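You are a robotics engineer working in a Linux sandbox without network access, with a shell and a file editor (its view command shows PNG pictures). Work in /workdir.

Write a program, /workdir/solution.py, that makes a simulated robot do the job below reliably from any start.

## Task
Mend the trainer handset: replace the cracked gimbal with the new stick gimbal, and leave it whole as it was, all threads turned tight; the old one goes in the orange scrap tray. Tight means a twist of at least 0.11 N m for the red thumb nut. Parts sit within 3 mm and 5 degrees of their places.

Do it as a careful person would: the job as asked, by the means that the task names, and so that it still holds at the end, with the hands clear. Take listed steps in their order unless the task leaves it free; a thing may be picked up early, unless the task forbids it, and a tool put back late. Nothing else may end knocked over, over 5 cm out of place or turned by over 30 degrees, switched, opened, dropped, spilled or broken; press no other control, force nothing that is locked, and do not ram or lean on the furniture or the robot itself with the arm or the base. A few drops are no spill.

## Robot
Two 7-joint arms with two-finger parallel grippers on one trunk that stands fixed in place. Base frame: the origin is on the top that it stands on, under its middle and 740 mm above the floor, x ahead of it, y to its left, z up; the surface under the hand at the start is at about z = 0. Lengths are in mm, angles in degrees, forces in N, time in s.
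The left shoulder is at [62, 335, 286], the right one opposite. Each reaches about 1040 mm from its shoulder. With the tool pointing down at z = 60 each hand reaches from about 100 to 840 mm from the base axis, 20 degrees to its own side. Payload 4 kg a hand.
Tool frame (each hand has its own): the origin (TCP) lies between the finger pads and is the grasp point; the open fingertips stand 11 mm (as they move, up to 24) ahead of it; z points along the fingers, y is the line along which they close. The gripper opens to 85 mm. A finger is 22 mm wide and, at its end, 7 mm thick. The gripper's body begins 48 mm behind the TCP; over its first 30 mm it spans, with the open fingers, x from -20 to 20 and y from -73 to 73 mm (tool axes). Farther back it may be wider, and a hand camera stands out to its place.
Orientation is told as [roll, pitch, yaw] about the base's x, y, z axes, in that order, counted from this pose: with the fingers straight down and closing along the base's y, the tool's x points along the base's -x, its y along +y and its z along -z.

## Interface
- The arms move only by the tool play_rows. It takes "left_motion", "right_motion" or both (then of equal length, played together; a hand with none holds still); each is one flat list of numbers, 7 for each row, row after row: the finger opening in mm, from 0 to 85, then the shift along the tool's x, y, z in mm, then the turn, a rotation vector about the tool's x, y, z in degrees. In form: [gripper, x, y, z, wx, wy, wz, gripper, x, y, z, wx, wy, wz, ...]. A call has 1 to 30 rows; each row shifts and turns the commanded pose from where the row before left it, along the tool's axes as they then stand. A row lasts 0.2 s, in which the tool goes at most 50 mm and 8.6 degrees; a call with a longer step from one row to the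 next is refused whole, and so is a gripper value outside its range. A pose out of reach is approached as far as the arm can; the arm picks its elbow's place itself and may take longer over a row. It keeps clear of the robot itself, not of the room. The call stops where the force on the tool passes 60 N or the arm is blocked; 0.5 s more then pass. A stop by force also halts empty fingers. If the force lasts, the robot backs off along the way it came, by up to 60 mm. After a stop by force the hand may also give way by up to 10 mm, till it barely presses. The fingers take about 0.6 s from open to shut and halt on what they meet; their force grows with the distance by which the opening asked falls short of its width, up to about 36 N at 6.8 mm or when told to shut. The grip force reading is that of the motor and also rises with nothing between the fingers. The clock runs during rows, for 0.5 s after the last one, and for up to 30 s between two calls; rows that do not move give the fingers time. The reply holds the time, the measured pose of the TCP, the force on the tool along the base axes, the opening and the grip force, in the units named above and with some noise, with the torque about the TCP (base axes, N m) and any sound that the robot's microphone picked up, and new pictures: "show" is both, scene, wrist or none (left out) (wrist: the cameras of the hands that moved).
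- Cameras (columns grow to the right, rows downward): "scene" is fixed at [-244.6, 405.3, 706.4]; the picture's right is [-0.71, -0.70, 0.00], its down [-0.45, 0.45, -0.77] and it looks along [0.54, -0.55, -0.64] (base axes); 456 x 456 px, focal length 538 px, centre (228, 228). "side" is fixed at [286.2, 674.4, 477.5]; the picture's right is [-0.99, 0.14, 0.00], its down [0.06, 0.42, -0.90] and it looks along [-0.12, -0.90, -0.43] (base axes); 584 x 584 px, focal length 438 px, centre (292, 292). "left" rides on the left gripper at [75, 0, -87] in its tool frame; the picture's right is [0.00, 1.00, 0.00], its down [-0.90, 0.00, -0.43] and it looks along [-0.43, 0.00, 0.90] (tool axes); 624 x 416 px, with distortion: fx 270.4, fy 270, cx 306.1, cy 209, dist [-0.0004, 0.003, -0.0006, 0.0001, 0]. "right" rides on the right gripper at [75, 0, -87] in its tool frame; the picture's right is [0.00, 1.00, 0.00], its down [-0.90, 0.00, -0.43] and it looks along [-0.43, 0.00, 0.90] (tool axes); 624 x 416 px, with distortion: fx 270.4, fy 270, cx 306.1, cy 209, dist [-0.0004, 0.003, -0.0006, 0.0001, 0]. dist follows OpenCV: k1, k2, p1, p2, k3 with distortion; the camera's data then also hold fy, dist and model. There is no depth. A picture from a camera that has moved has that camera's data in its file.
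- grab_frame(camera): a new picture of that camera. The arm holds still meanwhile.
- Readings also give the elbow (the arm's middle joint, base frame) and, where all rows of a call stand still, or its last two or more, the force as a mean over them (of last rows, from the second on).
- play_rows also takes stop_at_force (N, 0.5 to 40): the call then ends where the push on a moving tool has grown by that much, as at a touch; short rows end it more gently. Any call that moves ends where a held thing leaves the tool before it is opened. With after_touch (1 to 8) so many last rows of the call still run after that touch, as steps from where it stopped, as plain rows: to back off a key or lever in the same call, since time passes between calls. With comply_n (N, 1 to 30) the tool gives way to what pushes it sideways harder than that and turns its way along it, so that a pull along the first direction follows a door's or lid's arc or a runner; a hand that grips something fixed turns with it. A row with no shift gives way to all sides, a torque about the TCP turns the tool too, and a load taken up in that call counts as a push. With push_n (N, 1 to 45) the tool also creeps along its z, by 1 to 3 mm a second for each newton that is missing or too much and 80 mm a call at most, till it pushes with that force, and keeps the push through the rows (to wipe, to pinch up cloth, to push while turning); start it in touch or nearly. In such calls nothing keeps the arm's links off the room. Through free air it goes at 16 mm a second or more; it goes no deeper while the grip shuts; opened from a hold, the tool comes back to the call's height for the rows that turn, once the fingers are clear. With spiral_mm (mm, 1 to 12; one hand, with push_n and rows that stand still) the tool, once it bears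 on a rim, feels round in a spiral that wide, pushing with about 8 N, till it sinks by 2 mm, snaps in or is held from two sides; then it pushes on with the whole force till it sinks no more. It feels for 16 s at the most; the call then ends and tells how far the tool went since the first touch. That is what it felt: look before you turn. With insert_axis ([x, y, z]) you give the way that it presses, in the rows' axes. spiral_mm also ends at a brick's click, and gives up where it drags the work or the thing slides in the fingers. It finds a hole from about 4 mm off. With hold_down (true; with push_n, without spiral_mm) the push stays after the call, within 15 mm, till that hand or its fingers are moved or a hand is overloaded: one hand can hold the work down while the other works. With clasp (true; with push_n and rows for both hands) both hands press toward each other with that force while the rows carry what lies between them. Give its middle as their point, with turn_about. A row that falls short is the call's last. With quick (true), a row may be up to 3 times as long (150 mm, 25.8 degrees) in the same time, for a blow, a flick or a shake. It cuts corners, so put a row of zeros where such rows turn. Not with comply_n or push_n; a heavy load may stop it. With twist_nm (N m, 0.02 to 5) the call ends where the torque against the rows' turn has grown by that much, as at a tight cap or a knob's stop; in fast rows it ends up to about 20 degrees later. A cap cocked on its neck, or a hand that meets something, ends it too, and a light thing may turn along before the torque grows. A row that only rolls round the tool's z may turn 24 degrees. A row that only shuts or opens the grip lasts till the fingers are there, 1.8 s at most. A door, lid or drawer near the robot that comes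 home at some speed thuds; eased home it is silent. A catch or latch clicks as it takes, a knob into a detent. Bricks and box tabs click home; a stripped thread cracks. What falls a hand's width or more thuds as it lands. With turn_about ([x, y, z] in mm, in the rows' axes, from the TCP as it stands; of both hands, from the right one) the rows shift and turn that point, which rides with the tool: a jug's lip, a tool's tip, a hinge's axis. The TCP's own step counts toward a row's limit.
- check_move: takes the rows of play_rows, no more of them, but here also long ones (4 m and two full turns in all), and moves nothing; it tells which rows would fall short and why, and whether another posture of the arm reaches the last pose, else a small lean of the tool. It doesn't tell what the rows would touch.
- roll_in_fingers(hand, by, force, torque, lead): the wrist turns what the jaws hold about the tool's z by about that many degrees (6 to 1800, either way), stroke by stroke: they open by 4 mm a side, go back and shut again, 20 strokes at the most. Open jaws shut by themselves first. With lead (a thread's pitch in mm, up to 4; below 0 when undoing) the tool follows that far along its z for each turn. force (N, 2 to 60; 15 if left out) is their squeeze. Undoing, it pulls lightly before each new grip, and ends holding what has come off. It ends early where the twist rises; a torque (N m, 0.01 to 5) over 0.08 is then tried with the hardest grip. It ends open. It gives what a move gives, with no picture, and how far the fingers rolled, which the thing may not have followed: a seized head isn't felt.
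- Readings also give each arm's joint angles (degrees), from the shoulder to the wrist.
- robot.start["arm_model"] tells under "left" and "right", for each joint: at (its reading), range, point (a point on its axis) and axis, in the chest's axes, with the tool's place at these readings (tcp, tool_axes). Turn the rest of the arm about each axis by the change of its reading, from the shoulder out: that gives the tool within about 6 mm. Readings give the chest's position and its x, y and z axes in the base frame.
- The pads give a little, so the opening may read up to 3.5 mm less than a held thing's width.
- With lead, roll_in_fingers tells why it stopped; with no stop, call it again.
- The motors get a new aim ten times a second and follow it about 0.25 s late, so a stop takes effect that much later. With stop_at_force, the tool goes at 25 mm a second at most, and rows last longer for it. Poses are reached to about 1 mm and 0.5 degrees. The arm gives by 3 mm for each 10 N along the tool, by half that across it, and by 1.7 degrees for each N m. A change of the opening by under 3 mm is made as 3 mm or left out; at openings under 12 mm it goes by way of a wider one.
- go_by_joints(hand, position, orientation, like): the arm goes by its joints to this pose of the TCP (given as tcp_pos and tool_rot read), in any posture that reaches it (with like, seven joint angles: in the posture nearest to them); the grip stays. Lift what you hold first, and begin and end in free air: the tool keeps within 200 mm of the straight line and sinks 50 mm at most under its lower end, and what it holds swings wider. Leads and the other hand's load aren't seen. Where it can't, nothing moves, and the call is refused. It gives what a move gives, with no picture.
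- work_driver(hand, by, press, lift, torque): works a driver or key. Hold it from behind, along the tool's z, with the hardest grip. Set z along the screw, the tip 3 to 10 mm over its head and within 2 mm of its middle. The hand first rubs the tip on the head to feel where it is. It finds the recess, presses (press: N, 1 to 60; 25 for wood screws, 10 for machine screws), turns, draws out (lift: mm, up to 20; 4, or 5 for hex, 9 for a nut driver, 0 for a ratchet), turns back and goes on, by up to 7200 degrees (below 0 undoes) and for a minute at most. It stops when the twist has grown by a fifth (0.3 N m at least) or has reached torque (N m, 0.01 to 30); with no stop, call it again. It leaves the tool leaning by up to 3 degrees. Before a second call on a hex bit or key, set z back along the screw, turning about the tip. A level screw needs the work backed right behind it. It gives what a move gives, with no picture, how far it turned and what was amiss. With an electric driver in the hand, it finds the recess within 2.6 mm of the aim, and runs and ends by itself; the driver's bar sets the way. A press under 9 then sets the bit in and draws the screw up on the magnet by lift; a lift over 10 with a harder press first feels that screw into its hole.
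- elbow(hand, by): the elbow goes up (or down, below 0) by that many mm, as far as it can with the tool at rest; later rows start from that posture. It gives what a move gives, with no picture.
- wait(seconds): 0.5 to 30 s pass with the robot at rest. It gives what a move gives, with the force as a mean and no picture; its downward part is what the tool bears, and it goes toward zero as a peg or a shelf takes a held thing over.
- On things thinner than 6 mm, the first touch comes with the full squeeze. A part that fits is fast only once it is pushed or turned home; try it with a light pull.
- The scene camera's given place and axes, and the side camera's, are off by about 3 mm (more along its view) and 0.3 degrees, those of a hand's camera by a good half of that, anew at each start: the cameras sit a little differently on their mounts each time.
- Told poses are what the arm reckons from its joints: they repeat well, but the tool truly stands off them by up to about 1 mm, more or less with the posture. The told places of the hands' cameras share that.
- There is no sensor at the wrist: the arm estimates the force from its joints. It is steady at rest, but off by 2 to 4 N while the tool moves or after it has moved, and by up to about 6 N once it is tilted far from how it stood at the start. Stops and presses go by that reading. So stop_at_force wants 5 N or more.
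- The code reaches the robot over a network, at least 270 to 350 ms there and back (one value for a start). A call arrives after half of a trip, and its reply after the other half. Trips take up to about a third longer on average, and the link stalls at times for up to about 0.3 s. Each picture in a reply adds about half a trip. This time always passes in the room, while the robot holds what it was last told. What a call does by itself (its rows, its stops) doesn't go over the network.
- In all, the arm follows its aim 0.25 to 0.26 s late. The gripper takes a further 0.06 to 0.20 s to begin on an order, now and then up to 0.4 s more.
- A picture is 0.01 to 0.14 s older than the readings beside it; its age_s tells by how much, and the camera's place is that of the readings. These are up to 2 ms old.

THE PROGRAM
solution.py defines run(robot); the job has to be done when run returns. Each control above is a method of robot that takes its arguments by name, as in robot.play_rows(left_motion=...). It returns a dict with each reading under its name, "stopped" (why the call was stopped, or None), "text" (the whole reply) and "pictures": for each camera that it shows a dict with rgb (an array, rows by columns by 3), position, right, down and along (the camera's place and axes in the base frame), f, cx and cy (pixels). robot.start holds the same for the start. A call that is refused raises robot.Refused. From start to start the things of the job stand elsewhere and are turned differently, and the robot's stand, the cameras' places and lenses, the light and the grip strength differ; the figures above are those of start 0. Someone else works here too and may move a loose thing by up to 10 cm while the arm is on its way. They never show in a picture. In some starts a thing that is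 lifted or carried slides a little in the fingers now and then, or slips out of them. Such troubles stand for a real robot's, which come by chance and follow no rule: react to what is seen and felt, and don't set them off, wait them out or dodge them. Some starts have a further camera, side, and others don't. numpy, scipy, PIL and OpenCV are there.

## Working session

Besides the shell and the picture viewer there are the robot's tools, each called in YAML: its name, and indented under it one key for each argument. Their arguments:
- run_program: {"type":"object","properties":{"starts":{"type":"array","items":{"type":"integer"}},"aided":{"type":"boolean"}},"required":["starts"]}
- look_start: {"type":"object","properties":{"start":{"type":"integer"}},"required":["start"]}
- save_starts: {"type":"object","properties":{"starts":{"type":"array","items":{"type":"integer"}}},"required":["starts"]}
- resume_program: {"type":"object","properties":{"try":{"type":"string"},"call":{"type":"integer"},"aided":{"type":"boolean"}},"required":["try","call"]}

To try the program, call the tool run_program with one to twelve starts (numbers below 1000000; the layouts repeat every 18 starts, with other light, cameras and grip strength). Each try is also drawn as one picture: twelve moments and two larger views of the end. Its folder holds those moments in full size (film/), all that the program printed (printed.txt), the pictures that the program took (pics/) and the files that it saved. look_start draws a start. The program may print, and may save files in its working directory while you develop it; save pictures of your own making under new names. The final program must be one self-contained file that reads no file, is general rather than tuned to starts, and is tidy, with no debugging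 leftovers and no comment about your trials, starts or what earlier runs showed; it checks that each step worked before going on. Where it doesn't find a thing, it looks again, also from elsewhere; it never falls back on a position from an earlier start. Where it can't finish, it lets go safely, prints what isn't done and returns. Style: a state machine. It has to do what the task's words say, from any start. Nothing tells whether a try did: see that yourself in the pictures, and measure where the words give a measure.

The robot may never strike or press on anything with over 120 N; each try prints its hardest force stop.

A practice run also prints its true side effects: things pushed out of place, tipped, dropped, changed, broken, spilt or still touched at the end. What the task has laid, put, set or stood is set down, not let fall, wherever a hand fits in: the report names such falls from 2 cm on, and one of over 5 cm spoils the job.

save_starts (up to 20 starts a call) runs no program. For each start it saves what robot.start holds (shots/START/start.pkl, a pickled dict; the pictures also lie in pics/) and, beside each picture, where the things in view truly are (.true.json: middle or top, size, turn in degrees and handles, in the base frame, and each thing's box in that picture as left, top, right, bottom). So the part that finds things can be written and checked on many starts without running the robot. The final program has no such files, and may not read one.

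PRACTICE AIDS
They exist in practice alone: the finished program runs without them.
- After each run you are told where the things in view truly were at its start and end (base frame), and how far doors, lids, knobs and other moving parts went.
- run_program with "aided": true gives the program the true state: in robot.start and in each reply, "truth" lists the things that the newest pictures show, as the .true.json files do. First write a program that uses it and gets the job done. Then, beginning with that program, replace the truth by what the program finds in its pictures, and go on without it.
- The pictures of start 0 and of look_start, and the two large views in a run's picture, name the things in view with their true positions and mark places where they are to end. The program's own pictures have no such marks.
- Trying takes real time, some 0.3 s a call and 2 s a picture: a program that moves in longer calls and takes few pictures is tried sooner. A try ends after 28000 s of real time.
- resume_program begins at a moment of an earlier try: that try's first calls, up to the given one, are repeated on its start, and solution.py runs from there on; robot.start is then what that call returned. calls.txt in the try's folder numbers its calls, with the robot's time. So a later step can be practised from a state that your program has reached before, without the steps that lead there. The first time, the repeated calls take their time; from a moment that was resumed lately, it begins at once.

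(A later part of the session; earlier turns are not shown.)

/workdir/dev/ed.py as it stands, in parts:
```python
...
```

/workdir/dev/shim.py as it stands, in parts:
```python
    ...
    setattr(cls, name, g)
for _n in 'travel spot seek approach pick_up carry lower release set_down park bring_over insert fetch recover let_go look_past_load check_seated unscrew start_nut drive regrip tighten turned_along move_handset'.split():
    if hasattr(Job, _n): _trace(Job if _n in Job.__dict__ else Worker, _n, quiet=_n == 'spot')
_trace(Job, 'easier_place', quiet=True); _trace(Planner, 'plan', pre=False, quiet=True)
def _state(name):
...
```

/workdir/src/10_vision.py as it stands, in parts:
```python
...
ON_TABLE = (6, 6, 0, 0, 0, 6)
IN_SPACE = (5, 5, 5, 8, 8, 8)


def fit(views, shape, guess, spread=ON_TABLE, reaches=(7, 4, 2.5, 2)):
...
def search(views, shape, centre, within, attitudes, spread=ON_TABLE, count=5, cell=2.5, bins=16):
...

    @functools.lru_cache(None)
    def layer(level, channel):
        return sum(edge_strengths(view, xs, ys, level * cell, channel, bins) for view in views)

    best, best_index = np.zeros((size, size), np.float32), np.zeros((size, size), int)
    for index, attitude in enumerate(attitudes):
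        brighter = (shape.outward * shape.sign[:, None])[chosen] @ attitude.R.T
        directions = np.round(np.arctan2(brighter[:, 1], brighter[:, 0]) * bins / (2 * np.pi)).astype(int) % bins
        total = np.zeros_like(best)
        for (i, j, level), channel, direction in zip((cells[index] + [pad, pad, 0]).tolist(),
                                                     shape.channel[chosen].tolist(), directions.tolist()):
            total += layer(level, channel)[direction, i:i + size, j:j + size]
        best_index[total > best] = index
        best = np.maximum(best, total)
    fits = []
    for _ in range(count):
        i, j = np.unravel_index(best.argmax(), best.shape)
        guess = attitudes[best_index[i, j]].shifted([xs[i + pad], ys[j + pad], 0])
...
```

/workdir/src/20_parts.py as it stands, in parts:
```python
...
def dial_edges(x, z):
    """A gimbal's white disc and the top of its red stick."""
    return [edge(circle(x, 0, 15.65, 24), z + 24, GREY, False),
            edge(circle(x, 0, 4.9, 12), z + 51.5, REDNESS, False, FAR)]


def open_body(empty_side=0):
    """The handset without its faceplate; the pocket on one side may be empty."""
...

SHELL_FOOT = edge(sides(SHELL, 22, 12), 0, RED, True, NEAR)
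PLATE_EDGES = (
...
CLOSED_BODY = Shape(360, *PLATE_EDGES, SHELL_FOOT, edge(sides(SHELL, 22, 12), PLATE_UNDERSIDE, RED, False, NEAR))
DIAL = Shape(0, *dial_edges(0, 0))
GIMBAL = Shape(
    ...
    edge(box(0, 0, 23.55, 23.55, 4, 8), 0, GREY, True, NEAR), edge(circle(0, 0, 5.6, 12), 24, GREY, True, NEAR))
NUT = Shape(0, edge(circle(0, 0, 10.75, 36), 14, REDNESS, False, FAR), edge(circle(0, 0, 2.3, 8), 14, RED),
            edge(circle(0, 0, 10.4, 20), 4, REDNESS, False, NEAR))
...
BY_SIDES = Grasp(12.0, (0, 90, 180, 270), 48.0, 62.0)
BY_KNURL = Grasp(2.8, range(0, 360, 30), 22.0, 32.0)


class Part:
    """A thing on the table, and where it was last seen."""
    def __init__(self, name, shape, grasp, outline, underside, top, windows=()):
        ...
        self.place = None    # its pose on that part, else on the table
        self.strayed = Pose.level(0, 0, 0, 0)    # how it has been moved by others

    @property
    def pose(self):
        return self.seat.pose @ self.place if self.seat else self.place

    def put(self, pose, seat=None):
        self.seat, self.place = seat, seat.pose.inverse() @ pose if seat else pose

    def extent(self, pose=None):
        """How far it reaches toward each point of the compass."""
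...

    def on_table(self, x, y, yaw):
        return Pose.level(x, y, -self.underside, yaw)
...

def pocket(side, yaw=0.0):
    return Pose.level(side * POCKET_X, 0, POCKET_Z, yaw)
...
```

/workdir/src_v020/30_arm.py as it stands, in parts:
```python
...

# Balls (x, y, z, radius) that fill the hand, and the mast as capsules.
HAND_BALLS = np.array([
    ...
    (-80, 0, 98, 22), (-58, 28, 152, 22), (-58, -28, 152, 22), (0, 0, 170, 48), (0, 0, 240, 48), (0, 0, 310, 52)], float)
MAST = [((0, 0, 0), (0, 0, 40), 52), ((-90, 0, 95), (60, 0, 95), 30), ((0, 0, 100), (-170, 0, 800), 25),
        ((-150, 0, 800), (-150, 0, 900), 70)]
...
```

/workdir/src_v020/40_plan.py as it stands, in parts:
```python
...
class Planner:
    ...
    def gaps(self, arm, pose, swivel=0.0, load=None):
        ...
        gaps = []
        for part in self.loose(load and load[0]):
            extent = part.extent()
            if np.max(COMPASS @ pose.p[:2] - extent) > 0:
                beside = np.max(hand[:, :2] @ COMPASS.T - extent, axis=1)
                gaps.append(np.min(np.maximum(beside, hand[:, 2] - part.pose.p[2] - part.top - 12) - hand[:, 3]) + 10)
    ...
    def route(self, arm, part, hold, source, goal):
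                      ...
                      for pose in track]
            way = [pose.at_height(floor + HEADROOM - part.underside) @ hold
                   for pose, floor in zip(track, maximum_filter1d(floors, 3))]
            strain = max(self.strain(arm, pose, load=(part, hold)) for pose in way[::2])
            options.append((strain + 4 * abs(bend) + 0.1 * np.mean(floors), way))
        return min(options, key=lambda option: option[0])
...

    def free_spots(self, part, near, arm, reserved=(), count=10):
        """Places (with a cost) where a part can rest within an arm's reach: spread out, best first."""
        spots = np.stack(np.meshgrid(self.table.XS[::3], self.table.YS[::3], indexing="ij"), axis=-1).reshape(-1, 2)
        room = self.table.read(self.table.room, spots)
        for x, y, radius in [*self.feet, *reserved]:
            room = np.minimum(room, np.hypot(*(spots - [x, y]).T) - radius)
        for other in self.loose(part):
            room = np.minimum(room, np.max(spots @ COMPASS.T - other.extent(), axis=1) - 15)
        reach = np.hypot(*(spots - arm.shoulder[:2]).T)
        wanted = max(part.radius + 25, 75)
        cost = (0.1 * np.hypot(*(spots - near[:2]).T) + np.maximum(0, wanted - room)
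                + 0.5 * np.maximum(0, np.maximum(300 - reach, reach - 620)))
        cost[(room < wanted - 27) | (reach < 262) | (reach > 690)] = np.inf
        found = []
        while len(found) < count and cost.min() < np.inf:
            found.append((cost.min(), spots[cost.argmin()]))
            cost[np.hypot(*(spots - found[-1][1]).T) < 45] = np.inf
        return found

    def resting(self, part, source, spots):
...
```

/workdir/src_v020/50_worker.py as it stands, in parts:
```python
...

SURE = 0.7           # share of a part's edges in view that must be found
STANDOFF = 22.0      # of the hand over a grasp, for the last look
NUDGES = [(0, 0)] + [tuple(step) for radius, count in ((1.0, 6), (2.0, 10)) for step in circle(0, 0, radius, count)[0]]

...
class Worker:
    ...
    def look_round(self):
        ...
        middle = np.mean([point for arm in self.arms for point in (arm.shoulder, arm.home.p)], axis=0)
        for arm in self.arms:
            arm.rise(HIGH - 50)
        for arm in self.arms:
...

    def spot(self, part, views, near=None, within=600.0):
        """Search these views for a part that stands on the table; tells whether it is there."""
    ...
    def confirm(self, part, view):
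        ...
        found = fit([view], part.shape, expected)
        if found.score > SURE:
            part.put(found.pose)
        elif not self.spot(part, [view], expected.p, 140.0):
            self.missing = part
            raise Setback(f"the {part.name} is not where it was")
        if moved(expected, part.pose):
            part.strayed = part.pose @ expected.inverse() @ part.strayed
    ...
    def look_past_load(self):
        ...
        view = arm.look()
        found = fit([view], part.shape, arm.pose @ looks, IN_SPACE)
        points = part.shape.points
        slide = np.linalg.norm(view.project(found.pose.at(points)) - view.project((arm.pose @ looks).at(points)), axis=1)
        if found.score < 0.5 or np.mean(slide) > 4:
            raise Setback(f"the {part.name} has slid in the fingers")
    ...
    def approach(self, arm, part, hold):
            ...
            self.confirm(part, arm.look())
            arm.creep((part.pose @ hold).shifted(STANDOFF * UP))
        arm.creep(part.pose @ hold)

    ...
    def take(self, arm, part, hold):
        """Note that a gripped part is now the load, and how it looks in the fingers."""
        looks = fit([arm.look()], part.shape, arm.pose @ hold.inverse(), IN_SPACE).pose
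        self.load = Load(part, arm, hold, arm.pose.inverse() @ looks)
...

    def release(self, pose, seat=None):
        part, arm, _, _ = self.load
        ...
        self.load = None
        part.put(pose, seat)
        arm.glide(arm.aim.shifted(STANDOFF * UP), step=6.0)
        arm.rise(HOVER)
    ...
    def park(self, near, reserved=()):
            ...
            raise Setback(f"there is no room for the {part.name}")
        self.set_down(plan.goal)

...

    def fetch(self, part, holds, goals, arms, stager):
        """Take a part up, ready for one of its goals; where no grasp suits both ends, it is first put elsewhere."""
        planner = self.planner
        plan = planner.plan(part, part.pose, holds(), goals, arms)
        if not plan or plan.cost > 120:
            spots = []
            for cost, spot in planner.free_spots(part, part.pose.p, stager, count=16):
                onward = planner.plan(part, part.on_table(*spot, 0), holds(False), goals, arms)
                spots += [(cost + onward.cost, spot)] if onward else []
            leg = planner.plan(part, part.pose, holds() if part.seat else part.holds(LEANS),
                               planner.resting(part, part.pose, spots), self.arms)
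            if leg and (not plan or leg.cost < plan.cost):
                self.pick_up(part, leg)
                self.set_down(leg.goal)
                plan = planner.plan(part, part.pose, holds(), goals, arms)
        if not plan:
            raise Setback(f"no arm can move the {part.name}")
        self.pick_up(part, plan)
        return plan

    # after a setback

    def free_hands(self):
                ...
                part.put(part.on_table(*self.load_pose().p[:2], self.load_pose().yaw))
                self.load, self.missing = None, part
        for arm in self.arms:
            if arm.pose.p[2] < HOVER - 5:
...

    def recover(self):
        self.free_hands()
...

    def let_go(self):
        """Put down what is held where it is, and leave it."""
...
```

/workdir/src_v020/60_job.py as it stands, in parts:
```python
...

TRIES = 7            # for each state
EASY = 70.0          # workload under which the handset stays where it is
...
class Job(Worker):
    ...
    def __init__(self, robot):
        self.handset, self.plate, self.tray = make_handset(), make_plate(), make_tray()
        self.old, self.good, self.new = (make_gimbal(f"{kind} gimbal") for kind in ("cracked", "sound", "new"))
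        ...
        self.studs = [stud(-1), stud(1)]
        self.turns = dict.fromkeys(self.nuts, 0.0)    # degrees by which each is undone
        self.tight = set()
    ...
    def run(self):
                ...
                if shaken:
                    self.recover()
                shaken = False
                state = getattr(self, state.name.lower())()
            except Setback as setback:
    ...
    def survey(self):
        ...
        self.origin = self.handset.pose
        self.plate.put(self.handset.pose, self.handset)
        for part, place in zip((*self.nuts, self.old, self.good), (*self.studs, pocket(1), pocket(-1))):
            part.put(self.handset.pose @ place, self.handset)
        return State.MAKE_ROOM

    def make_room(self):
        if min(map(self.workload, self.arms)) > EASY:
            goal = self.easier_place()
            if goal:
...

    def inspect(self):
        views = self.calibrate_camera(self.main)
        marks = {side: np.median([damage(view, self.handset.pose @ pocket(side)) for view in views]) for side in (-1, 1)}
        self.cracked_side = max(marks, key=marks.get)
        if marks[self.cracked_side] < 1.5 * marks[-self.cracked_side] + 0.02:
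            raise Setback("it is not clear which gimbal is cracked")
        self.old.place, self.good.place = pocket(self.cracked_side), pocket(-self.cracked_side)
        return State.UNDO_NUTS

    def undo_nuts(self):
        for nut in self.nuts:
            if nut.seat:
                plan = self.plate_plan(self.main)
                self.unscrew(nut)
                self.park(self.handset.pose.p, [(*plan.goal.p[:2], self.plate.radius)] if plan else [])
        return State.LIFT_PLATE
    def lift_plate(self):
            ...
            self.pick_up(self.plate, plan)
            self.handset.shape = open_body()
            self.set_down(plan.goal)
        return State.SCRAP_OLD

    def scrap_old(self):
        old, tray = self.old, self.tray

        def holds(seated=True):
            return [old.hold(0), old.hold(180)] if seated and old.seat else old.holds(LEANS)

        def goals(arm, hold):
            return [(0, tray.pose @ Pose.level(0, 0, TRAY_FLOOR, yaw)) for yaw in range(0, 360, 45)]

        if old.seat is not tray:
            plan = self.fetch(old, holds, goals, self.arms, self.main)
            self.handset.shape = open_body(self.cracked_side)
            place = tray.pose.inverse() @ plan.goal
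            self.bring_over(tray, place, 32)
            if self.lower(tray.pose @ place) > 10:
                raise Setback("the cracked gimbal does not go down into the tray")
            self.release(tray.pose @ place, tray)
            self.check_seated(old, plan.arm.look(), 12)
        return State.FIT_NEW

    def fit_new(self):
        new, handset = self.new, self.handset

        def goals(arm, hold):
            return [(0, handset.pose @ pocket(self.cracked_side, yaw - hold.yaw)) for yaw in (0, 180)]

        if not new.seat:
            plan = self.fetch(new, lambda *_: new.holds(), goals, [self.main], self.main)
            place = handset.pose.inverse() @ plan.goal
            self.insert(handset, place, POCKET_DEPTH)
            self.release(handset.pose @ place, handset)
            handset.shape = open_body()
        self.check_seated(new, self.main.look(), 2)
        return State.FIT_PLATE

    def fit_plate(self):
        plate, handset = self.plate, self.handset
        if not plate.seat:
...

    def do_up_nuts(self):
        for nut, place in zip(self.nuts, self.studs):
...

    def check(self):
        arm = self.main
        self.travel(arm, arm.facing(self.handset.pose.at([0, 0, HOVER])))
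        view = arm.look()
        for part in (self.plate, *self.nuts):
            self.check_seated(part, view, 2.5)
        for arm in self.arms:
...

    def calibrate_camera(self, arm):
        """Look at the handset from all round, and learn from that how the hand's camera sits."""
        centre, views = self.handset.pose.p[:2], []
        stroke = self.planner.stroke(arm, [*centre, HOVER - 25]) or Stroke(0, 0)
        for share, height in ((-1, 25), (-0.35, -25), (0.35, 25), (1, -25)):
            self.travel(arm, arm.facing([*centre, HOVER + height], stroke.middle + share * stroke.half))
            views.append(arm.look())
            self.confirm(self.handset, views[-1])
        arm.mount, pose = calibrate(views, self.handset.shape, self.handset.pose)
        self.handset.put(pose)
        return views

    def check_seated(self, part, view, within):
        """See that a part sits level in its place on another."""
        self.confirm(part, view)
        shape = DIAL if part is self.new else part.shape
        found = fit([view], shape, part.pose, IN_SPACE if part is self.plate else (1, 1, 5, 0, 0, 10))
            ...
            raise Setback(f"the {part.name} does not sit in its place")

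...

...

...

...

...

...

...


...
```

View /workdir/dev/a.png

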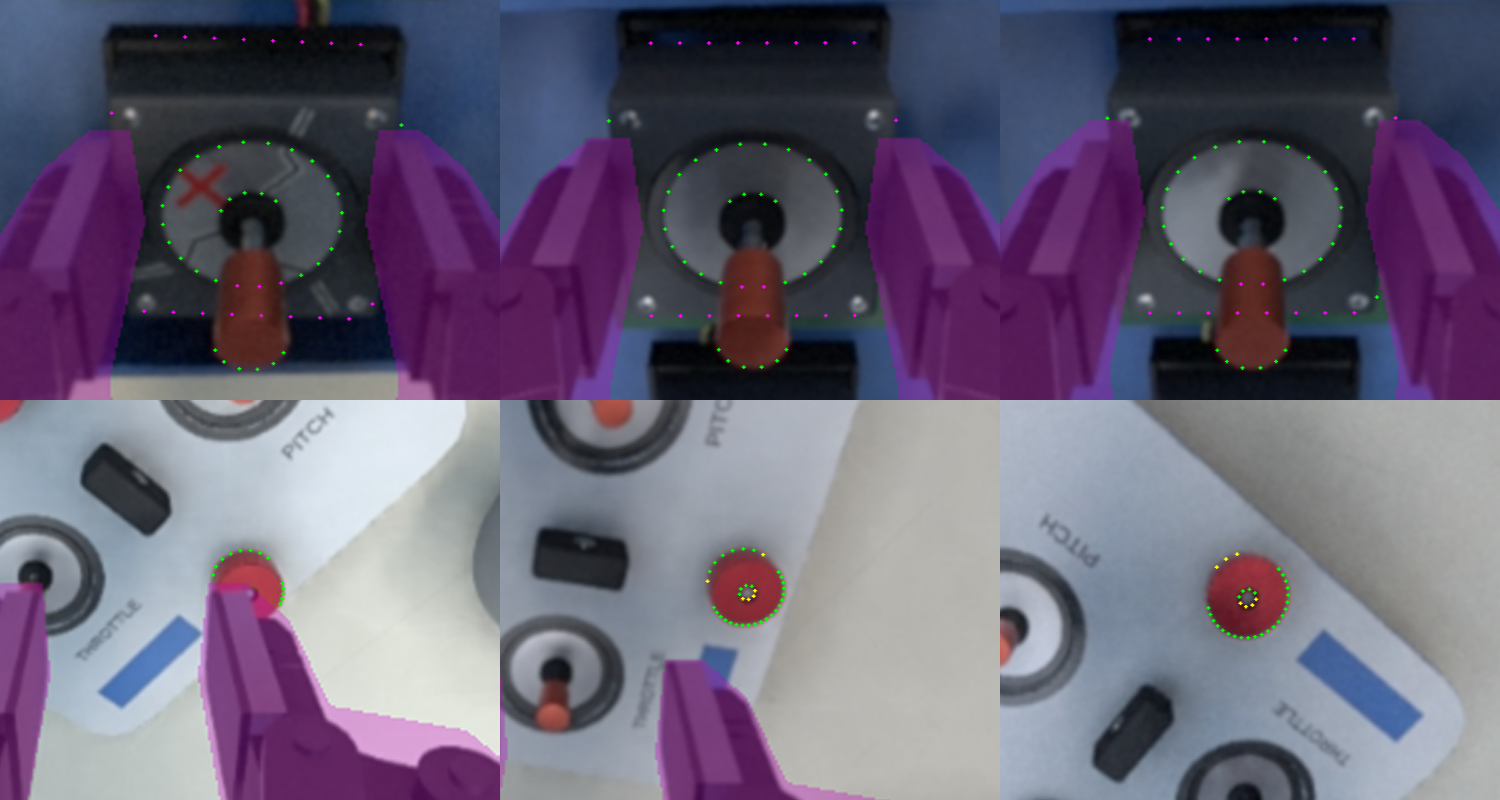

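```bash
cd /workdir && cat > dev/q2.py <<'E'
exec(open('/workdir/dev/ed.py').read())
# ---- vision
sub('10','''IN_SPACE = (5, 5, 5, 8, 8, 8)
''','''IN_SPACE = (5, 5, 5, 8, 8, 8)
IN_HAND = (5, 5, 5, 8, 8, 0)
''')
# ---- parts
sub('20','''    return [edge(circle(x, 0, 15.65, 24), z + 24, GREY, False),
''','''    return [edge(circle(x, 0, 15.65, 24), z + 24, GREY, False),
''')
cut('20','def open_body','SHELL_FOOT =','''@functools.lru_cache(None)
def open_body(*filled_sides):
    """The handset without its faceplate, with gimbals on these sides."""
    edges = [SHELL_FOOT, edge(sides(SHELL, 22, 14), PLATE_UNDERSIDE, RED, True, FAR),
             edge(box(0, 0, 14.5, 36.3, 3, 8), 14.5, BLUE)]
    for side in (-1, 1):
        x = side * POCKET_X
        if side in filled_sides:
            edges += dial_edges(x, POCKET_Z)
        else:
            edges += [edge(box(x, 0, 27.3, 27.3, 4, 6), 21.6, BLUE, True, FAR),
                      edge(box(x, 0, 24.5, 24.5, 4, 6), 21.6, BLUE, False, NEAR),
                      edge(box(x, 0, 24.5, 24.5, 4, 6), POCKET_Z, BLUE, False, FAR)]
    return Shape(180, *edges)


''')
cut('20','DIAL = Shape','NUT = Shape','''DIAL_EDGES = (*dial_edges(0, 0), edge(circle(0, 0, 5.6, 12), 24, GREY, True, NEAR))
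DIAL = Shape(0, *DIAL_EDGES)
GIMBAL = Shape(90, *DIAL_EDGES, edge(box(0, 0, 23.55, 23.55, 4, 8), 23.2, GREY, True, FAR),
               edge(box(0, 0, 23.55, 23.55, 4, 8), 0, GREY, True, NEAR))
''')
sub('20','''BY_KNURL =''','''BY_STICK = Grasp(38.0, range(0, 360, 30), 10.0, 32.0)
BY_KNURL =''')
cut('20','class Part:','    def extent','''# The ways in which a fallen part may lie tilted, as rotation vectors.
TILTS = [(0, 0)] + [tilt for angle, count in ((12, 6), (24, 12), (36, 16)) for tilt in circle(0, 0, angle, count)[0]]


class Part:
    """A thing on the table, and where it was last seen."""

    shape = grasp = outline = top = None
    underside = 0.0
    holes = ()    # outlines through which the camera sees
    posts = ()    # what stands up from it: x, y, radius and top

    def __init__(self, name):
        self.name = name
        self.hull = np.array([(x, y, z) for x, y in self.outline for z in (self.underside, self.top)])
        self.windows = [np.column_stack([hole, np.full(len(hole), self.top)]) for hole in self.holes]
        self.radius = np.hypot(*np.transpose(self.outline)).max()
        self.seat = None       # the part that it is fitted to or lies in
        self.place = None      # its pose on that part, else on the table
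        self.fallen = False    # it may lie askew, on or against another part
        self.strayed = Pose.level(0, 0, 0, 0)    # how it has been moved by others

    @property
    def pose(self):
        return self.seat.pose @ self.place if self.seat else self.place

    def put(self, place, seat=None):
        self.seat, self.place = seat, place

''')
cut('20','    def on_table','def pocket','''    def usable(self, holds):
        """These holds, or the only ones that there is room for where it is now."""
        return holds

    def on_table(self, x, y, yaw):
        return Pose.level(x, y, -self.underside, yaw)

    def resting_at(self, pose, height):
        """The pose raised or lowered until its lowest point is at this height."""
        return pose.shifted((height - pose.at(self.hull)[:, 2].min()) * UP)

    def stands_on_table(self):
        return np.abs(self.pose.at(self.hull[::2])[:, 2]).max() < 3

    def ways_to_lie(self):
        """The heights and turns at which it may have come to rest after a fall."""
        turns = [rotation([*tilt, 0]) @ about_z(yaw) for tilt in TILTS for yaw in self.shape.yaws(self.pose.yaw, 32)]
        return [self.resting_at(Pose([0, 0, 0], turn), height) for turn in turns for height in range(0, 70, 5)]


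class Plate(Part):
    shape, grasp, outline, underside, top = PLATE, BY_LUG, SHELL, PLATE_UNDERSIDE, PLATE_TOP
    holes = [circle(side * POCKET_X, 0, 22, 16)[0] for side in (-1, 1)]
    posts = [(0, y, 7, 58) for y in (-8, 0, 8)]


class Nut(Part):
    shape, grasp, outline, top = NUT, BY_KNURL, circle(0, 0, 12, 8)[0], 14.0
    posts = [(0, 0, 11, 14)]


class Tray(Part):
    shape, outline, top = TRAY, box(0, 0, 60, 55, 0, 2)[0], 30.0


class Gimbal(Part):
    """Where it has fallen its dark body may be neither seen nor reached; then the dial and the stick serve."""

    outline, top = box(0, 0, 24, 24, 0, 2)[0], 52.0
    posts = [(0, 0, 5, 52)]

    @property
    def shape(self):
        return DIAL if self.fallen else GIMBAL

    @property
    def grasp(self):
        return BY_STICK if self.fallen else BY_SIDES

    def usable(self, holds):
        return [self.hold(0), self.hold(180)] if self.seat else holds


class Handset(Part):
    """Its looks change with what is fitted to it."""

    grasp, outline, top = BY_LUG, SHELL + [(-38, 97), (38, 97)], STUD_TOP
    posts = [(0, side * STUD_Y, 3, STUD_TOP) for side in (-1, 1)]

    def __init__(self, name, plate, gimbals):
        super().__init__(name)
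        self.plate, self.gimbals = plate, gimbals

    @property
    def shape(self):
        if self.plate.seat:
            return CLOSED_BODY
        return open_body(*(np.sign(gimbal.place.p[0]) for gimbal in self.gimbals if gimbal.seat is self))


''')
# ---- planner
sub('40','''        for part in self.loose(load and load[0]):
            extent = part.extent()
            if np.max(COMPASS @ pose.p[:2] - extent) > 0:
''','''        for part in self.loose(load and load[0]):
            extent = part.extent()
            if np.max(COMPASS @ pose.p[:2] - extent) > 0 and not (load and load[0].fallen and load[0].gap(part) < -10):
''')
sub('40','''    # ways

''','''    def viewpoints(self, arm, point, height):
        """Poses from which a hand sees a point from several sides."""
        middle, half = self.stroke(arm, [*point[:2], height - 25]) or Stroke(0, 40)
        poses = [arm.facing([*point[:2], height + rise], middle + share * half)
                 for share, rise in ((-1, 25), (-0.35, -25), (0.35, 25), (1, -25))]
        return [pose for pose in poses if self.strain(arm, pose) < np.inf]

    def open_holds(self, part):
        """The holds on a part that keep the fingers away from what stands up near it."""
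        posts = [(other.pose.at([x, y, 0]), other.pose.at([x, y, top - radius]), radius)
                 for other in self.parts if other is not part for x, y, radius, top in other.posts]
        holds = part.holds(LEANS[:5])
        room = [gap_to(np.column_stack([(part.pose @ hold).at(FINGERTIPS), [9, 9]]), posts) for hold in holds]
        return [hold for hold, gap in zip(holds, room) if gap > min(6, max(room) - 4)]

    # ways

''')
sub('40','''            way = [pose.at_height(floor + HEADROOM - part.underside) @ hold
                   for pose, floor in zip(track, maximum_filter1d(floors, 3))]
''','''            way = [part.resting_at(pose, floor + HEADROOM) @ hold
                   for pose, floor in zip(track, maximum_filter1d(floors, 3))]
''')
sub('40','strain + 4 * abs(bend) + 0.1 * np.mean(floors)','strain + 4 * abs(bend) + 0.03 * sum(floors)')
cut('40','    def free_spots','        found = []','''    def free_spots(self, part, near, arm, reserved=(), count=10):
        """Places (with a cost) within an arm's reach to bring a part to from near: spread out, best first."""
        spots = np.stack(np.meshgrid(self.table.XS[::3], self.table.YS[::3], indexing="ij"), axis=-1).reshape(-1, 2)
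        reach = np.hypot(*(spots - arm.shoulder[:2]).T)
        spots, reach = (values[(262 < reach) & (reach < 690)] for values in (spots, reach))
        distance = np.hypot(*(spots - near[:2]).T)
        tracks = np.linspace(near[:2], spots, 16) @ COMPASS.T
        room, over_things = self.table.read(self.table.room, spots), 0
        for x, y, radius in [*self.feet, *reserved]:
            room = np.minimum(room, np.hypot(*(spots - [x, y]).T) - radius)
        for other in self.loose(part):
            beside = np.max(tracks - other.extent(), axis=2)
            room = np.minimum(room, beside[-1] - 15)
            over_things += distance * np.mean(beside < 0.8 * part.radius, axis=0)
        wanted = max(part.radius + 25, 75)
        cost = (0.1 * distance + 0.12 * over_things + np.maximum(0, wanted - room)
                + 0.5 * np.maximum(0, np.maximum(300 - reach, reach - 620)))
        cost[room < wanted - 27] = np.inf
''')
sub('30','''MAST = [''','''FINGERTIPS = [(0, -20, -15), (0, 20, -15)]
MAST = [''')
sub('30','# Balls (x, y, z, radius) that fill the hand, and the mast as capsules.','# Balls (x, y, z, radius) that fill the hand, its half-open fingertips, and the mast as capsules.')
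# ---- worker
sub('50','''SURE = 0.7           # share of a part's edges in view that must be found
''','''SURE = 0.7           # share of a part's edges in view that must be found
LIKELY = 0.5         # the same, where the part is expected and is seen nowhere else
''')
cut('50','    def spot(','        known =','''    def look_about(self, arm, point, height=HOVER):
        """Views of a point from several sides."""
        views = []
        for pose in self.planner.viewpoints(arm, point, height):
            self.travel(arm, pose)
            views.append(arm.look())
        return views

    def spot(self, part, views, near=None, within=600.0):
        """Search these views for a part that stands on the table; tells whether it is there."""
        attitudes = [part.on_table(0, 0, yaw) for yaw in part.shape.yaws(part.pose.yaw if part.place else 0.0)]
        finds = [found for view in views
                 for found in search([view], part.shape, view.camera.p if near is None else near, within, attitudes)]
''')
sub('50','''        if found.score > SURE:
            part.put(found.pose)
        elif not self.spot(part, [view], expected.p, 140.0):
            self.missing = part
            raise Setback(f"the {part.name} is not where it was")
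''','''        if found.score > SURE or not self.spot(part, [view], expected.p, 140.0):
            if found.score < LIKELY:
                self.missing = part
                raise Setback(f"the {part.name} is not where it was")
            part.put(found.pose)
''')
sub('50','arm.pose @ looks, IN_SPACE)','arm.pose @ looks, IN_HAND)')
sub('50','if found.score < 0.5 or np.mean(slide) > 4:','if found.score < 0.4 or np.mean(slide) > 4:')
sub('50','arm.pose @ hold.inverse(), IN_SPACE).pose','arm.pose @ hold.inverse(), IN_HAND).pose')
sub('50','''            arm.creep((part.pose @ hold).shifted(STANDOFF * UP))
''','''            arm.creep(part.pose.nudged([0, 0, STANDOFF, 0, 0, 0]) @ hold)
''')
sub('50','''    def release(self, pose, seat=None):''','''    def release(self, place, seat=None):''')
sub('50','''        part.put(pose, seat)
''','''        part.put(place, seat)
''')
cut('50','    def fetch(','    # after a setback','''    def fetch(self, part, holds, goals, arms, stager):
        """Take a part up, ready for one of its goals; where no grasp suits both ends, it is first put elsewhere."""
        planner = self.planner
        plan = planner.plan(part, part.pose, part.usable(holds), goals, arms)
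        if not plan or plan.cost > 120:
            spots = []
            for cost, spot in planner.free_spots(part, part.pose.p, stager, count=16):
                onward = planner.plan(part, part.on_table(*spot, 0), holds, goals, arms)
                spots += [(cost + onward.cost, spot)] if onward else []
            leg = planner.plan(part, part.pose, part.usable(part.holds(LEANS)),
                               planner.resting(part, part.pose, spots), self.arms)
            if leg and (not plan or leg.cost < plan.cost):
                self.pick_up(part, leg)
                self.set_down(leg.goal)
                plan = planner.plan(part, part.pose, holds, goals, arms)
        if not plan:
            raise Setback(f"no arm can move the {part.name}")
        self.pick_up(part, plan)
        return plan

''')
sub('50','''                self.load, self.missing = None, part
''','''                self.load, part.fallen = None, True
''')
cut('50','    def recover(','    def let_go','''    def find_fallen(self, part):
        """Look closely, from several sides, for a part that has fallen; tells whether it is there."""
        near = part.pose.p
        arm = min(self.arms, key=lambda arm: (len(self.planner.viewpoints(arm, near, HOVER + 50)) < 2, arm.stowed))
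        views = self.look_about(arm, near, HOVER + 50)
        twins = [other.pose.p for other in self.planner.parts if type(other) is type(part) and other is not part]
        for found in search(views, part.shape, near, 110.0, part.ways_to_lie(), IN_SPACE, count=8) if views else ():
            if found.score > LIKELY and all(np.linalg.norm(found.pose.p - twin) > 12 for twin in twins):
                part.put(found.pose)
                return True
        return False

    def may_stay(self, part):
        """Whether a fallen part can be left where it lies."""
        return part.stands_on_table() and all(part.gap(other) > 20 for other in self.planner.loose(part))

    def retrieve(self, part):
        """Find a part that has fallen, and have it stand free on the table."""
        planner = self.planner
        if not self.find_fallen(part):
            self.seek(part)
        if not self.may_stay(part):
            def goals(arm, hold):
                return planner.resting(part, part.pose, spots[arm])(arm, hold)

            spots = {arm: planner.free_spots(part, part.pose.p, arm) for arm in self.arms}
            plan = planner.plan(part, part.pose, planner.open_holds(part), goals, self.arms)
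            if plan:
                self.pick_up(part, plan)
                self.set_down(plan.goal)
            elif not part.stands_on_table():
                raise Setback(f"no arm can reach the {part.name} where it lies")
        part.fallen = False
        arm = min(self.arms, key=lambda arm: arm.stowed)
        self.missing = None if part.seat or self.spot(part, [arm.look()], part.pose.p, 60.0) else part

    def recover(self):
        self.free_hands()
        for part in self.planner.parts:
            if part.fallen:
                self.retrieve(part)
        if self.missing:
            self.seek(self.missing)
            self.missing = None

''')
# ---- job
sub('60','TRIES = 7  ','TRIES = 12 ')
cut('60','        self.handset, self.plate, self.tray = make','        self.turns =','''        self.old, self.good, self.new = gimbals = [Gimbal(f"{kind} gimbal") for kind in ("cracked", "sound", "new")]
        self.plate, self.tray = Plate("faceplate"), Tray("scrap tray")
        self.handset = Handset("handset", self.plate, gimbals)
        self.nuts, self.studs = [Nut("thumb nut"), Nut("thumb nut")], [stud(-1), stud(1)]
        super().__init__(robot, [self.handset, self.plate, self.tray, *gimbals, *self.nuts])
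        for part, place in zip((self.plate, self.old, self.good, *self.nuts), (HERE, pocket(1), pocket(-1), *self.studs)):
            part.put(place, self.handset)
''')
sub('60','''                    self.recover()
''','''                    self.recover()
                    state = State.MAKE_ROOM if state in AT_HANDSET and self.workload(self.main) == np.inf else state
''')
sub('60','''

TRIES = 12''','''

AT_HANDSET = list(State)[2:9]
TRIES = 12''')
cut('60','        self.plate.put(self.handset.pose, self.handset)','        return State.MAKE_ROOM','')
sub('60','''        if min(map(self.workload, self.arms)) > EASY:
''','''        whole = any(nut.seat and self.turns[nut] < THREAD / 2 for nut in self.nuts)
        if whole and min(map(self.workload, self.arms)) > EASY:
''')
cut('60','    def inspect(','    def undo_nuts','''    def inspect(self):
        views = self.calibrate_camera(self.main)
        if not self.cracked_side:
            marks = {side: np.median([damage(view, self.handset.pose @ pocket(side)) for view in views])
                     for side in (-1, 1)}
            side = max(marks, key=marks.get)
            if marks[side] < 1.5 * marks[-side] + 0.02:
                raise Setback("it is not clear which gimbal is cracked")
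            self.cracked_side, self.old.place, self.good.place = side, pocket(side), pocket(-side)
        return State.UNDO_NUTS

''')
sub('60','''                self.unscrew(nut)
                self.park(self.handset.pose.p,''','''                self.tight.discard(nut)
                self.unscrew(nut)
                self.park(nut.pose.p,''')
sub('60','''            self.handset.shape = open_body()
            self.set_down(plan.goal)''','''            self.set_down(plan.goal)''')
cut('60','    def scrap_old','    def do_up_nuts','''    def scrap_old(self):
        old, tray = self.old, self.tray

        def goals(arm, hold):
            return [(0, tray.pose @ Pose.level(0, 0, TRAY_FLOOR, yaw)) for yaw in range(0, 360, 45)]

        if old.seat is not tray:
            plan = self.fetch(old, old.holds(LEANS), goals, self.arms, self.main)
            place = tray.pose.inverse() @ plan.goal
            self.bring_over(tray, place, 32)
            if self.lower(tray.pose @ place) > 10:
                raise Setback("the cracked gimbal does not go down into the tray")
            self.leave(plan.arm, tray, place, 12)
        return State.FIT_NEW

    def fit_new(self):
        new, handset = self.new, self.handset

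        def goals(arm, hold):
            return [(0, handset.pose @ pocket(self.cracked_side, yaw - hold.yaw)) for yaw in (0, 180)]

        if not new.seat:
            plan = self.fetch(new, new.holds(), goals, [self.main], self.main)
            place = handset.pose.inverse() @ plan.goal
            self.insert(handset, place, POCKET_DEPTH)
            self.leave(self.main, handset, place, 2.5)
        return State.FIT_PLATE

    def fit_plate(self):
        plate, handset = self.plate, self.handset
        if not plate.seat:
            self.fetch(plate, plate.holds(), lambda *_: [(0, handset.pose)], [self.main], self.main)
            self.insert(handset, HERE, STUD_TOP - PLATE_UNDERSIDE)
            self.leave(self.main, handset, HERE, 2.5)
        return State.DO_UP_NUTS

''')
cut('60','    def check(self)','        for arm in self.arms:\n            self.stow','''    def check(self):
        views = self.look_about(self.main, self.handset.pose.p, HOVER + 25)
        for part in (self.plate, *self.nuts):
            if not self.sits(part, views, 2.5):
                raise Setback(f"the {part.name} does not sit in its place")
''')
cut('60','    def calibrate_camera','    # the thumb nuts','''    def calibrate_camera(self, arm):
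        """Look at the handset from all round, and learn from that how the hand's camera sits."""
        views = self.look_about(arm, self.handset.pose.p)
        for view in views:
            self.confirm(self.handset, view)
        arm.mount, pose = calibrate(views, self.handset.shape, self.handset.pose)
        self.handset.put(pose)
        return views

    def sits(self, part, views, within):
        """Whether a part is seen in its place on another, with no point of it too high."""
        self.confirm(part, views[-1])
        shape = DIAL if isinstance(part, Gimbal) else part.shape
        found = fit(views, shape, part.pose, IN_SPACE if part is self.plate else (1, 1, 5, 0, 0, 0))
        return found.score > LIKELY and np.max(found.pose.at(part.hull)[:, 2] - part.pose.at(part.hull)[:, 2]) < within

    def leave(self, arm, seat, place, within):
        """Let go of the load in its place on another part, and see that it sits there."""
        part = self.load.part
        self.release(place, seat)
        if not self.sits(part, [arm.look()], within):
            part.put(part.pose)
            part.fallen = True
            raise Setback(f"the {part.name} does not sit in its place")

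    def may_stay(self, part):
        place = self.tray.pose.inverse() @ part.pose
        if part is self.old and np.abs(place.p[:2]).max() < 45 and place.p[2] < TRAY_FLOOR + 8:
            part.put(place, self.tray)
        return bool(part.seat) or super().may_stay(part)

''')
sub('60','''        Ends early, and tells so, where the nut binds: then the whole handset turns along.
''','''        Ends early, and tells so, where the nut binds: then the whole handset turns along,
        or the nut's corners force the jaws apart.
''')
sub('60','''                room = 2 * half
''','''                room, narrowest = 2 * half, arm.opening
''')
sub('60','''            room -= max(abs(turned), 3)
''','''            room, narrowest = room - max(abs(turned), 3), min(narrowest, arm.opening)
''')
sub('60','''            elif (stopped or to_end < THREAD_ENDS + SMALL_STEP) and self.turned_along(nut, angle) > 3:
                return True
''','''            elif stopped or to_end < THREAD_ENDS + SMALL_STEP:
                if self.turned_along(nut, angle) > 3 or arm.opening > narrowest + 0.8:
                    return True
''')
sub('60','''self.fetch(nut, lambda *_: nut.holds(), lambda''','''self.fetch(nut, nut.holds(), lambda''')
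sub('60','nut.put(handset.pose @ place, handset)','nut.put(place, handset)')
cut('60','    def tighten(','def run(robot)','''    def tighten(self, nut):
        """Run a nut down until it has bound twice; binding takes about twice the twist asked."""
        arm = self.main
        for _ in range(2):
            if not self.drive(nut, min(self.turns[nut], 0) - THREAD / 2) or self.turns[nut] > THREAD / 3:
                raise Setback("a thumb nut does not come down")
        arm.set_grip(nut.grasp.opening)
        nut.place = nut.place.at_height(PLATE_TOP)
        arm.creep(arm.aim.shifted(STANDOFF * UP))
        if not self.sits(nut, [arm.look()], 2.5):
            raise Setback("a thumb nut does not sit on the faceplate")


''')
sub('10','''    @property
    def tilt(self):
        return math.degrees(math.acos(min(1.0, abs(self.R[2, 2]))))
''','''    @property
    def tilt(self):
        return math.degrees(math.acos(min(1.0, abs(self.R[2, 2]))))


HERE = Pose.level(0, 0, 0, 0)
''')
sub('20','self.strayed = Pose.level(0, 0, 0, 0)    # how','self.strayed = HERE    # how')
sub('20','''        return [self.resting_at(Pose([0, 0, 0], turn), height)''','''        return [self.resting_at(Pose(HERE.p, turn), height)''')
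E
python dev/q2.py && grep -n "make_\|open_body\|check_seated" src/* dev/t_plan.py dev/t_fits.py | grep -v make_room; cat dev/t_plan.py
```

```text
src/20_parts.py:25:def open_body(*filled_sides):
src/20_parts.py:176:        return open_body(*(np.sign(gimbal.place.p[0]) for gimbal in self.gimbals if gimbal.seat is self))
dev/t_fits.py:20:            shapes=[open_body(s) for s in (0,1,-1)] if kind=='BODY' else [dict(CLOSED=CLOSED_BODY,PLATE=PLATE,NUT=NUT,GIMBAL=GIMBAL,TRAY=TRAY,DIAL=DIAL)[kind]]
dev/t_fits.py:25:                part=dict(PLATE=make_plate(),NUT=make_nut(),GIMBAL=make_gimbal(''))[kind]; v.hide(p.at(part.hull),*map(p.at,part.windows))
exec(open('/workdir/dev/v.py').read())
class Fake:
    def __init__(s,n): s.start=pickle.load(open(f'/workdir/shots/{n}/start.pkl','rb'))
def fp(p): return f'{p.arm.hand[0]} c{p.cost:.0f} lean{p.hold.tilt:.0f} {p.goal.p[:2].round()}' if p else 'NONE'
class Dry(Job):
    def look_round(s):
        s.overviews=[v for v in survey_views(s.n) if 'left' in v.name or 'right' in v.name]; s.planner.map_table(s.overviews)
        for a in s.arms: a.stowed=True
    def more_overviews(s,near): s.out+=f' MORE{len(s.planner.lookouts(near))}'; return iter(())
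    def pick_up(s,part,plan):
        s.out+=f' | {part.name[:4]} '+fp(plan); s.held=part; part.put(part.pose)
        for a in s.arms: a.stowed=a is not plan.arm
    def set_down(s,goal): s.held.put(goal)
ims=[]
for n in (list(map(int,sys.argv[1:])) or LAY):
    t0=time.time(); j=Dry(Fake(n)); j.n=n; j.out=str(n); pl=j.planner; H=j.handset
    try:
        j.survey(); j.out+=f' w{np.round([j.workload(a) for a in j.arms])}'
        j.make_room(); j.out+=f' main {j.main.hand} w{j.workload(j.main):.0f} y{wrap(H.pose.yaw-j.origin.yaw):.0f}'
        for a in j.arms: a.stowed=a is not j.main
        for nut in j.nuts:
            st=j.nut_stroke(nut,nut.pose); j.out+=f' {st.middle:.0f}/{st.half:.0f}'; hold=nut.pose.inverse()@j.at_nut(nut,st.middle); nut.put(nut.pose)
            res=[(*j.plate_plan(j.main).goal.p[:2],j.plate.radius)]
            p=pl.plan(nut,nut.pose,[hold],pl.resting(nut,nut.pose,pl.free_spots(nut,H.pose.p,j.main,res)),[j.main]); j.out+=' '+fp(p); nut.put(p.goal)
        j.lift_plate()
        old,new,tray=j.old,j.new,j.tray
        p=j.fetch(old,lambda seated=True:[old.hold(0), old.hold(180)] if seated and old.seat else old.holds(LEANS),lambda *_:[(0, tray.pose @ Pose.level(0, 0, TRAY_FLOOR, yaw)) for yaw in range(0, 360, 45)],j.arms,j.main); old.put(p.goal,tray)
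        p=j.fetch(new,lambda *_:new.holds(),lambda arm,hold:[(0, H.pose @ pocket(1, yaw - hold.yaw)) for yaw in (0, 180)],[j.main],j.main)
    except Setback as e: j.out+=' !! '+str(e)
    print(j.out,'%.0fs'%(time.time()-t0))
    tb=pl.table; im=np.dstack([(tb.room>0)*120+(tb.indoors>0)*50]*3).astype(np.uint8)
    for part,c in zip(pl.parts,((0,0,255),(255,255,255),(255,128,0),(0,0,0),(0,0,0),(0,255,0),(255,0,0),(255,0,0))):
        if part.place: cv2.polylines(im,[cv2.convexHull(np.array([tb.cell(q)[::-1] for q in part.pose.at(part.hull[::2])]))],True,c,1)
    for d in pl.feet: cv2.circle(im,tb.cell(d)[::-1],9,(255,255,0),1)
    im=np.ascontiguousarray(im[::-1,::-1][30:-30,30:-30]); cv2.putText(im,str(n),(3,14),0,.5,(255,255,0)); ims.append(im)
sheet(ims,5)
```

```bash
cd /workdir && python - <<'E'
exec(open('/workdir/dev/ed.py').read())
sub('dev/t_fits.py','[open_body(s) for s in (0,1,-1)]','[open_body(*s) for s in ((1,-1),(1,),(-1,))]')
sub('dev/t_fits.py',"dict(PLATE=make_plate(),NUT=make_nut(),GIMBAL=make_gimbal(''))[kind]","dict(PLATE=Plate,NUT=Nut,GIMBAL=Gimbal)[kind]('')")
sub('dev/t_plan.py',"lambda seated=True:[old.hold(0), old.hold(180)] if seated and old.seat else old.holds(LEANS)","old.holds(LEANS)")
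sub('dev/t_plan.py',"old.put(p.goal,tray)","old.put(tray.pose.inverse()@p.goal,tray)")
sub('dev/t_plan.py',"lambda *_:new.holds()","new.holds()")
sub('dev/t_plan.py',"pl.free_spots(nut,H.pose.p,j.main,res)","pl.free_spots(nut,nut.pose.p,j.main,res)")
sub('dev/shim.py',"look_past_load check_seated unscrew","look_past_load sits leave retrieve may_stay unscrew")
sub('dev/shim.py',"_trace(Job, 'easier_place', quiet=True)","""_search = search
def search(*a, **k):
    _S['quiet'] += 1
    try: r = _search(*a, **k)
    finally: _S['quiet'] -= 1
    if 'count' in k: _log('search', *[x for f in r[:4] for x in (f.pose, f.score)])
    return r
_trace(Worker, 'find_fallen'); _trace(Job, 'easier_place', quiet=True)""")
E
cat > dev/chaos.py <<'E'
# ======== dev: let parts fall on purpose, to practise the recovery
_rng = np.random.default_rng(); _budget = collections.Counter(); _carry = Worker.carry
def _chaos(self, goal):
    part, arm, hold, _ = self.load
    inbound = flat(goal.p - self.handset.pose.p) < 70
    key = id(part), inbound
    if not part.fallen and part is not self.handset and _budget[key] < (2 if inbound else 1):
        way = self.planner.route(arm, part, hold, arm.aim @ hold.inverse(), goal)[1]
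        lift = arm.line_to(way[0], 6)
        dense = [p for a, b in zip(way, way[1:]) for p in arm.line_to(b, 5, a)]
        path = lift + dense
        risky = [k for k, p in enumerate(path) if any(part.gap(o, p @ hold.inverse()) < 5 for o in self.planner.loose(part)) and (k >= len(lift) or k % 2)]
        if risky:
            _budget[key] += 1; k = int(_rng.choice(risky))
            if k < len(lift): before, after = lift[:k], [path[min(k, len(lift) - 1)], path[min(k + 1, len(lift) - 1)]]
            else:
                k -= len(lift); arm.glide(way[0], step=6.0); k = max(0, k - 2)
                before = dense[k % 4:k + 1:4]; after = [dense[min(k + i, len(dense) - 1)] for i in (4, 8)]
            if len(before) > 20: arm.play(before[:-10]); before = before[-10:]
            motion = []
            for pose, g in [(p, 0.0) for p in before] + [(after[0], part.grasp.width + 18), (after[1], 0.0)]:
                step = arm.aim.inverse() @ pose; shift, turn = np.round([step.p, turn_of(step.R)], 1)
                arm.aim = arm.aim @ Pose(shift, rotation(turn)); motion += [g, *(TOOL_DOWN @ shift).tolist(), *(TOOL_DOWN @ turn).tolist()]
            _log('DROP', part, 'at', self.handset.pose.inverse() @ after[0] @ hold.inverse())
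            arm.note(arm.robot.play_rows(**{arm.hand + '_motion': motion})); arm.aim = arm.pose
            raise Setback('dropped ' + part.name[:7])
    return _carry(self, goal)
Worker.carry = _chaos
E
cat > dev/q.py <<'E'
exec(open('/workdir/dev/v.py').read())
vs=[logged('020_start9',c)[0] for c in (311,313,317)]
P=Plate('p'); P.put(P.on_table(320,330,-57.7))
t=time.time(); w=P.ways_to_lie(); print(len(w),time.time()-t)
r=search(vs,P.shape,P.pose.p,110,w,IN_SPACE,count=8); print(time.time()-t)
for f in r[:5]: print(f.pose.p,f.pose.yaw,f.pose.tilt,f.score,f.pose.at([0,0,48]),f.pose.at(P.hull)[:,2].min())
G=Gimbal('g'); G.fallen=True; G.put(G.on_table(310,130,0)); t=time.time()
r=search(vs,G.shape,G.pose.p,110,G.ways_to_lie(),IN_SPACE,count=8); print(time.time()-t)
for f in r[:5]: print(f.pose.p,f.pose.yaw,f.pose.tilt,f.score)
G=Nut('g'); G.fallen=True; G.put(G.on_table(310,130,0)); t=time.time()
r=search(vs,G.shape,G.pose.p,110,G.ways_to_lie(),IN_SPACE,count=8); print(time.time()-t)
for f in r[:5]: print(f.pose.p,f.pose.yaw,f.pose.tilt,f.score)
E
python dev/q.py; nproc; time python dev/t_plan.py
```

```text
8330 0.05941128730773926
6.063453435897827
[315.99 283.78 -16.33] -64.830352935344 11.821775677605642 0.990625 [317.33 293.52  30.65] -1.2832373460214157
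[316.15 283.91 -16.39] -64.82576413249966 11.626295210117195 0.990625 [317.31 293.51  30.63] -0.9032012562630634
[316.05 283.92 -16.43] -64.82000424497838 11.645756470225818 0.990625 [317.31 293.53  30.58] -1.0130246516410146
[316.56 284.12 -16.6 ] 115.30682416793043 11.287004300278522 0.7439759036144579 [317.22 293.49  30.47] -0.9890094108217902
[316.04 283.83 -16.39] 115.18788241855599 11.786952081805103 0.7408536585365854 [317.35 293.54  30.6 ] -1.9720703889789668
0.8105802536010742
[319.36 174.18  13.31] 0.0 0.5902587460164106 0.9807692307692307
[307.73  81.55  12.75] 0.0 0.6854462346671103 0.9805825242718447
[320.2  174.32  13.29] 0.045010798623975085 2.22074782144635 0.9714285714285714
[319.52 175.82  13.32] -0.04354454343374904 3.8933418406754234 0.9615384615384616
[307.12  83.    12.9 ] 0.08157873207846586 3.622698302843855 0.9326923076923077
0.6961522102355957
[307.01  93.46  57.78] -3.71037111337427 39.42059792672238 0.4444444444444444
[331.33 176.89  58.86] 0.023006357579730505 32.18793049608364 0.4392523364485981
[316.66  83.3   56.94] -0.2108881470864004 8.802284859613712 0.41346153846153844
[296.28  82.44  32.62] -0.7984748222497126 36.47724913659662 0.36538461538461536
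[313.64 168.9   47.89] 0.8677214925500633 41.302456511322305 0.330188679245283
2
0 w[6. 9.] MORE6 main right w9 y0 0/140 r c72 lean0 [ 505. -305.] 0/140 r c58 lean0 [370.  40.] | face r c72 lean0 [250. 190.] | crac r c31 lean0 [ 334. -306.] | new  r c104 lean10 [145.  55.] | new  r c54 lean0 [ 292. -110.] 12s
1 w[96. 98.] | hand r c35 lean0 [213. -29.] MORE8 main left w27 y0 0/110 l c66 lean0 [  10. -170.] 0/140 l c43 lean0 [400. -95.] | face l c125 lean0 [385. 340.] | crac l c21 lean0 [ 221. -293.] | new  l c30 lean0 [212. -76.] 10s
2 w[inf inf] | hand r c48 lean0 [257. 285.] MORE5 main right w15 y0 0/140 r c83 lean0 [100. 130.] 0/140 r c74 lean0 [ 340. -170.] | face r c78 lean0 [250.  25.] | crac r c182 lean0 [355. 145.] | crac l c99 lean10 [ 45. 528.] | new  r c246 lean20 [355. 145.] | new  r c35 lean0 [223. 318.] 14s
3 w[inf 14.] MORE8 main right w14 y0 0/110 r c58 lean0 [220. -20.] 0/140 r c49 lean0 [325.  25.] | face r c152 lean0 [ 490. -170.] | crac r c99 lean0 [310. -80.] | crac l c41 lean0 [ 186. -193.] | new  l c235 lean30 [220. 340.] | new  r c56 lean0 [176. 126.] 14sTraceback (most recent call last):
  File "/workdir/dev/t_plan.py", line 24, in <module>
    p=pl.plan(nut,nut.pose,[hold],pl.resting(nut,nut.pose,pl.free_spots(nut,nut.pose.p,j.main,res)),[j.main]); j.out+=' '+fp(p); nut.put(p.goal)
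                                                                                                                                         ^^^^^^
AttributeError: 'NoneType' object has no attribute 'goal'

real	1m0.258s
user	0m59.621s
sys	0m1.387s
```

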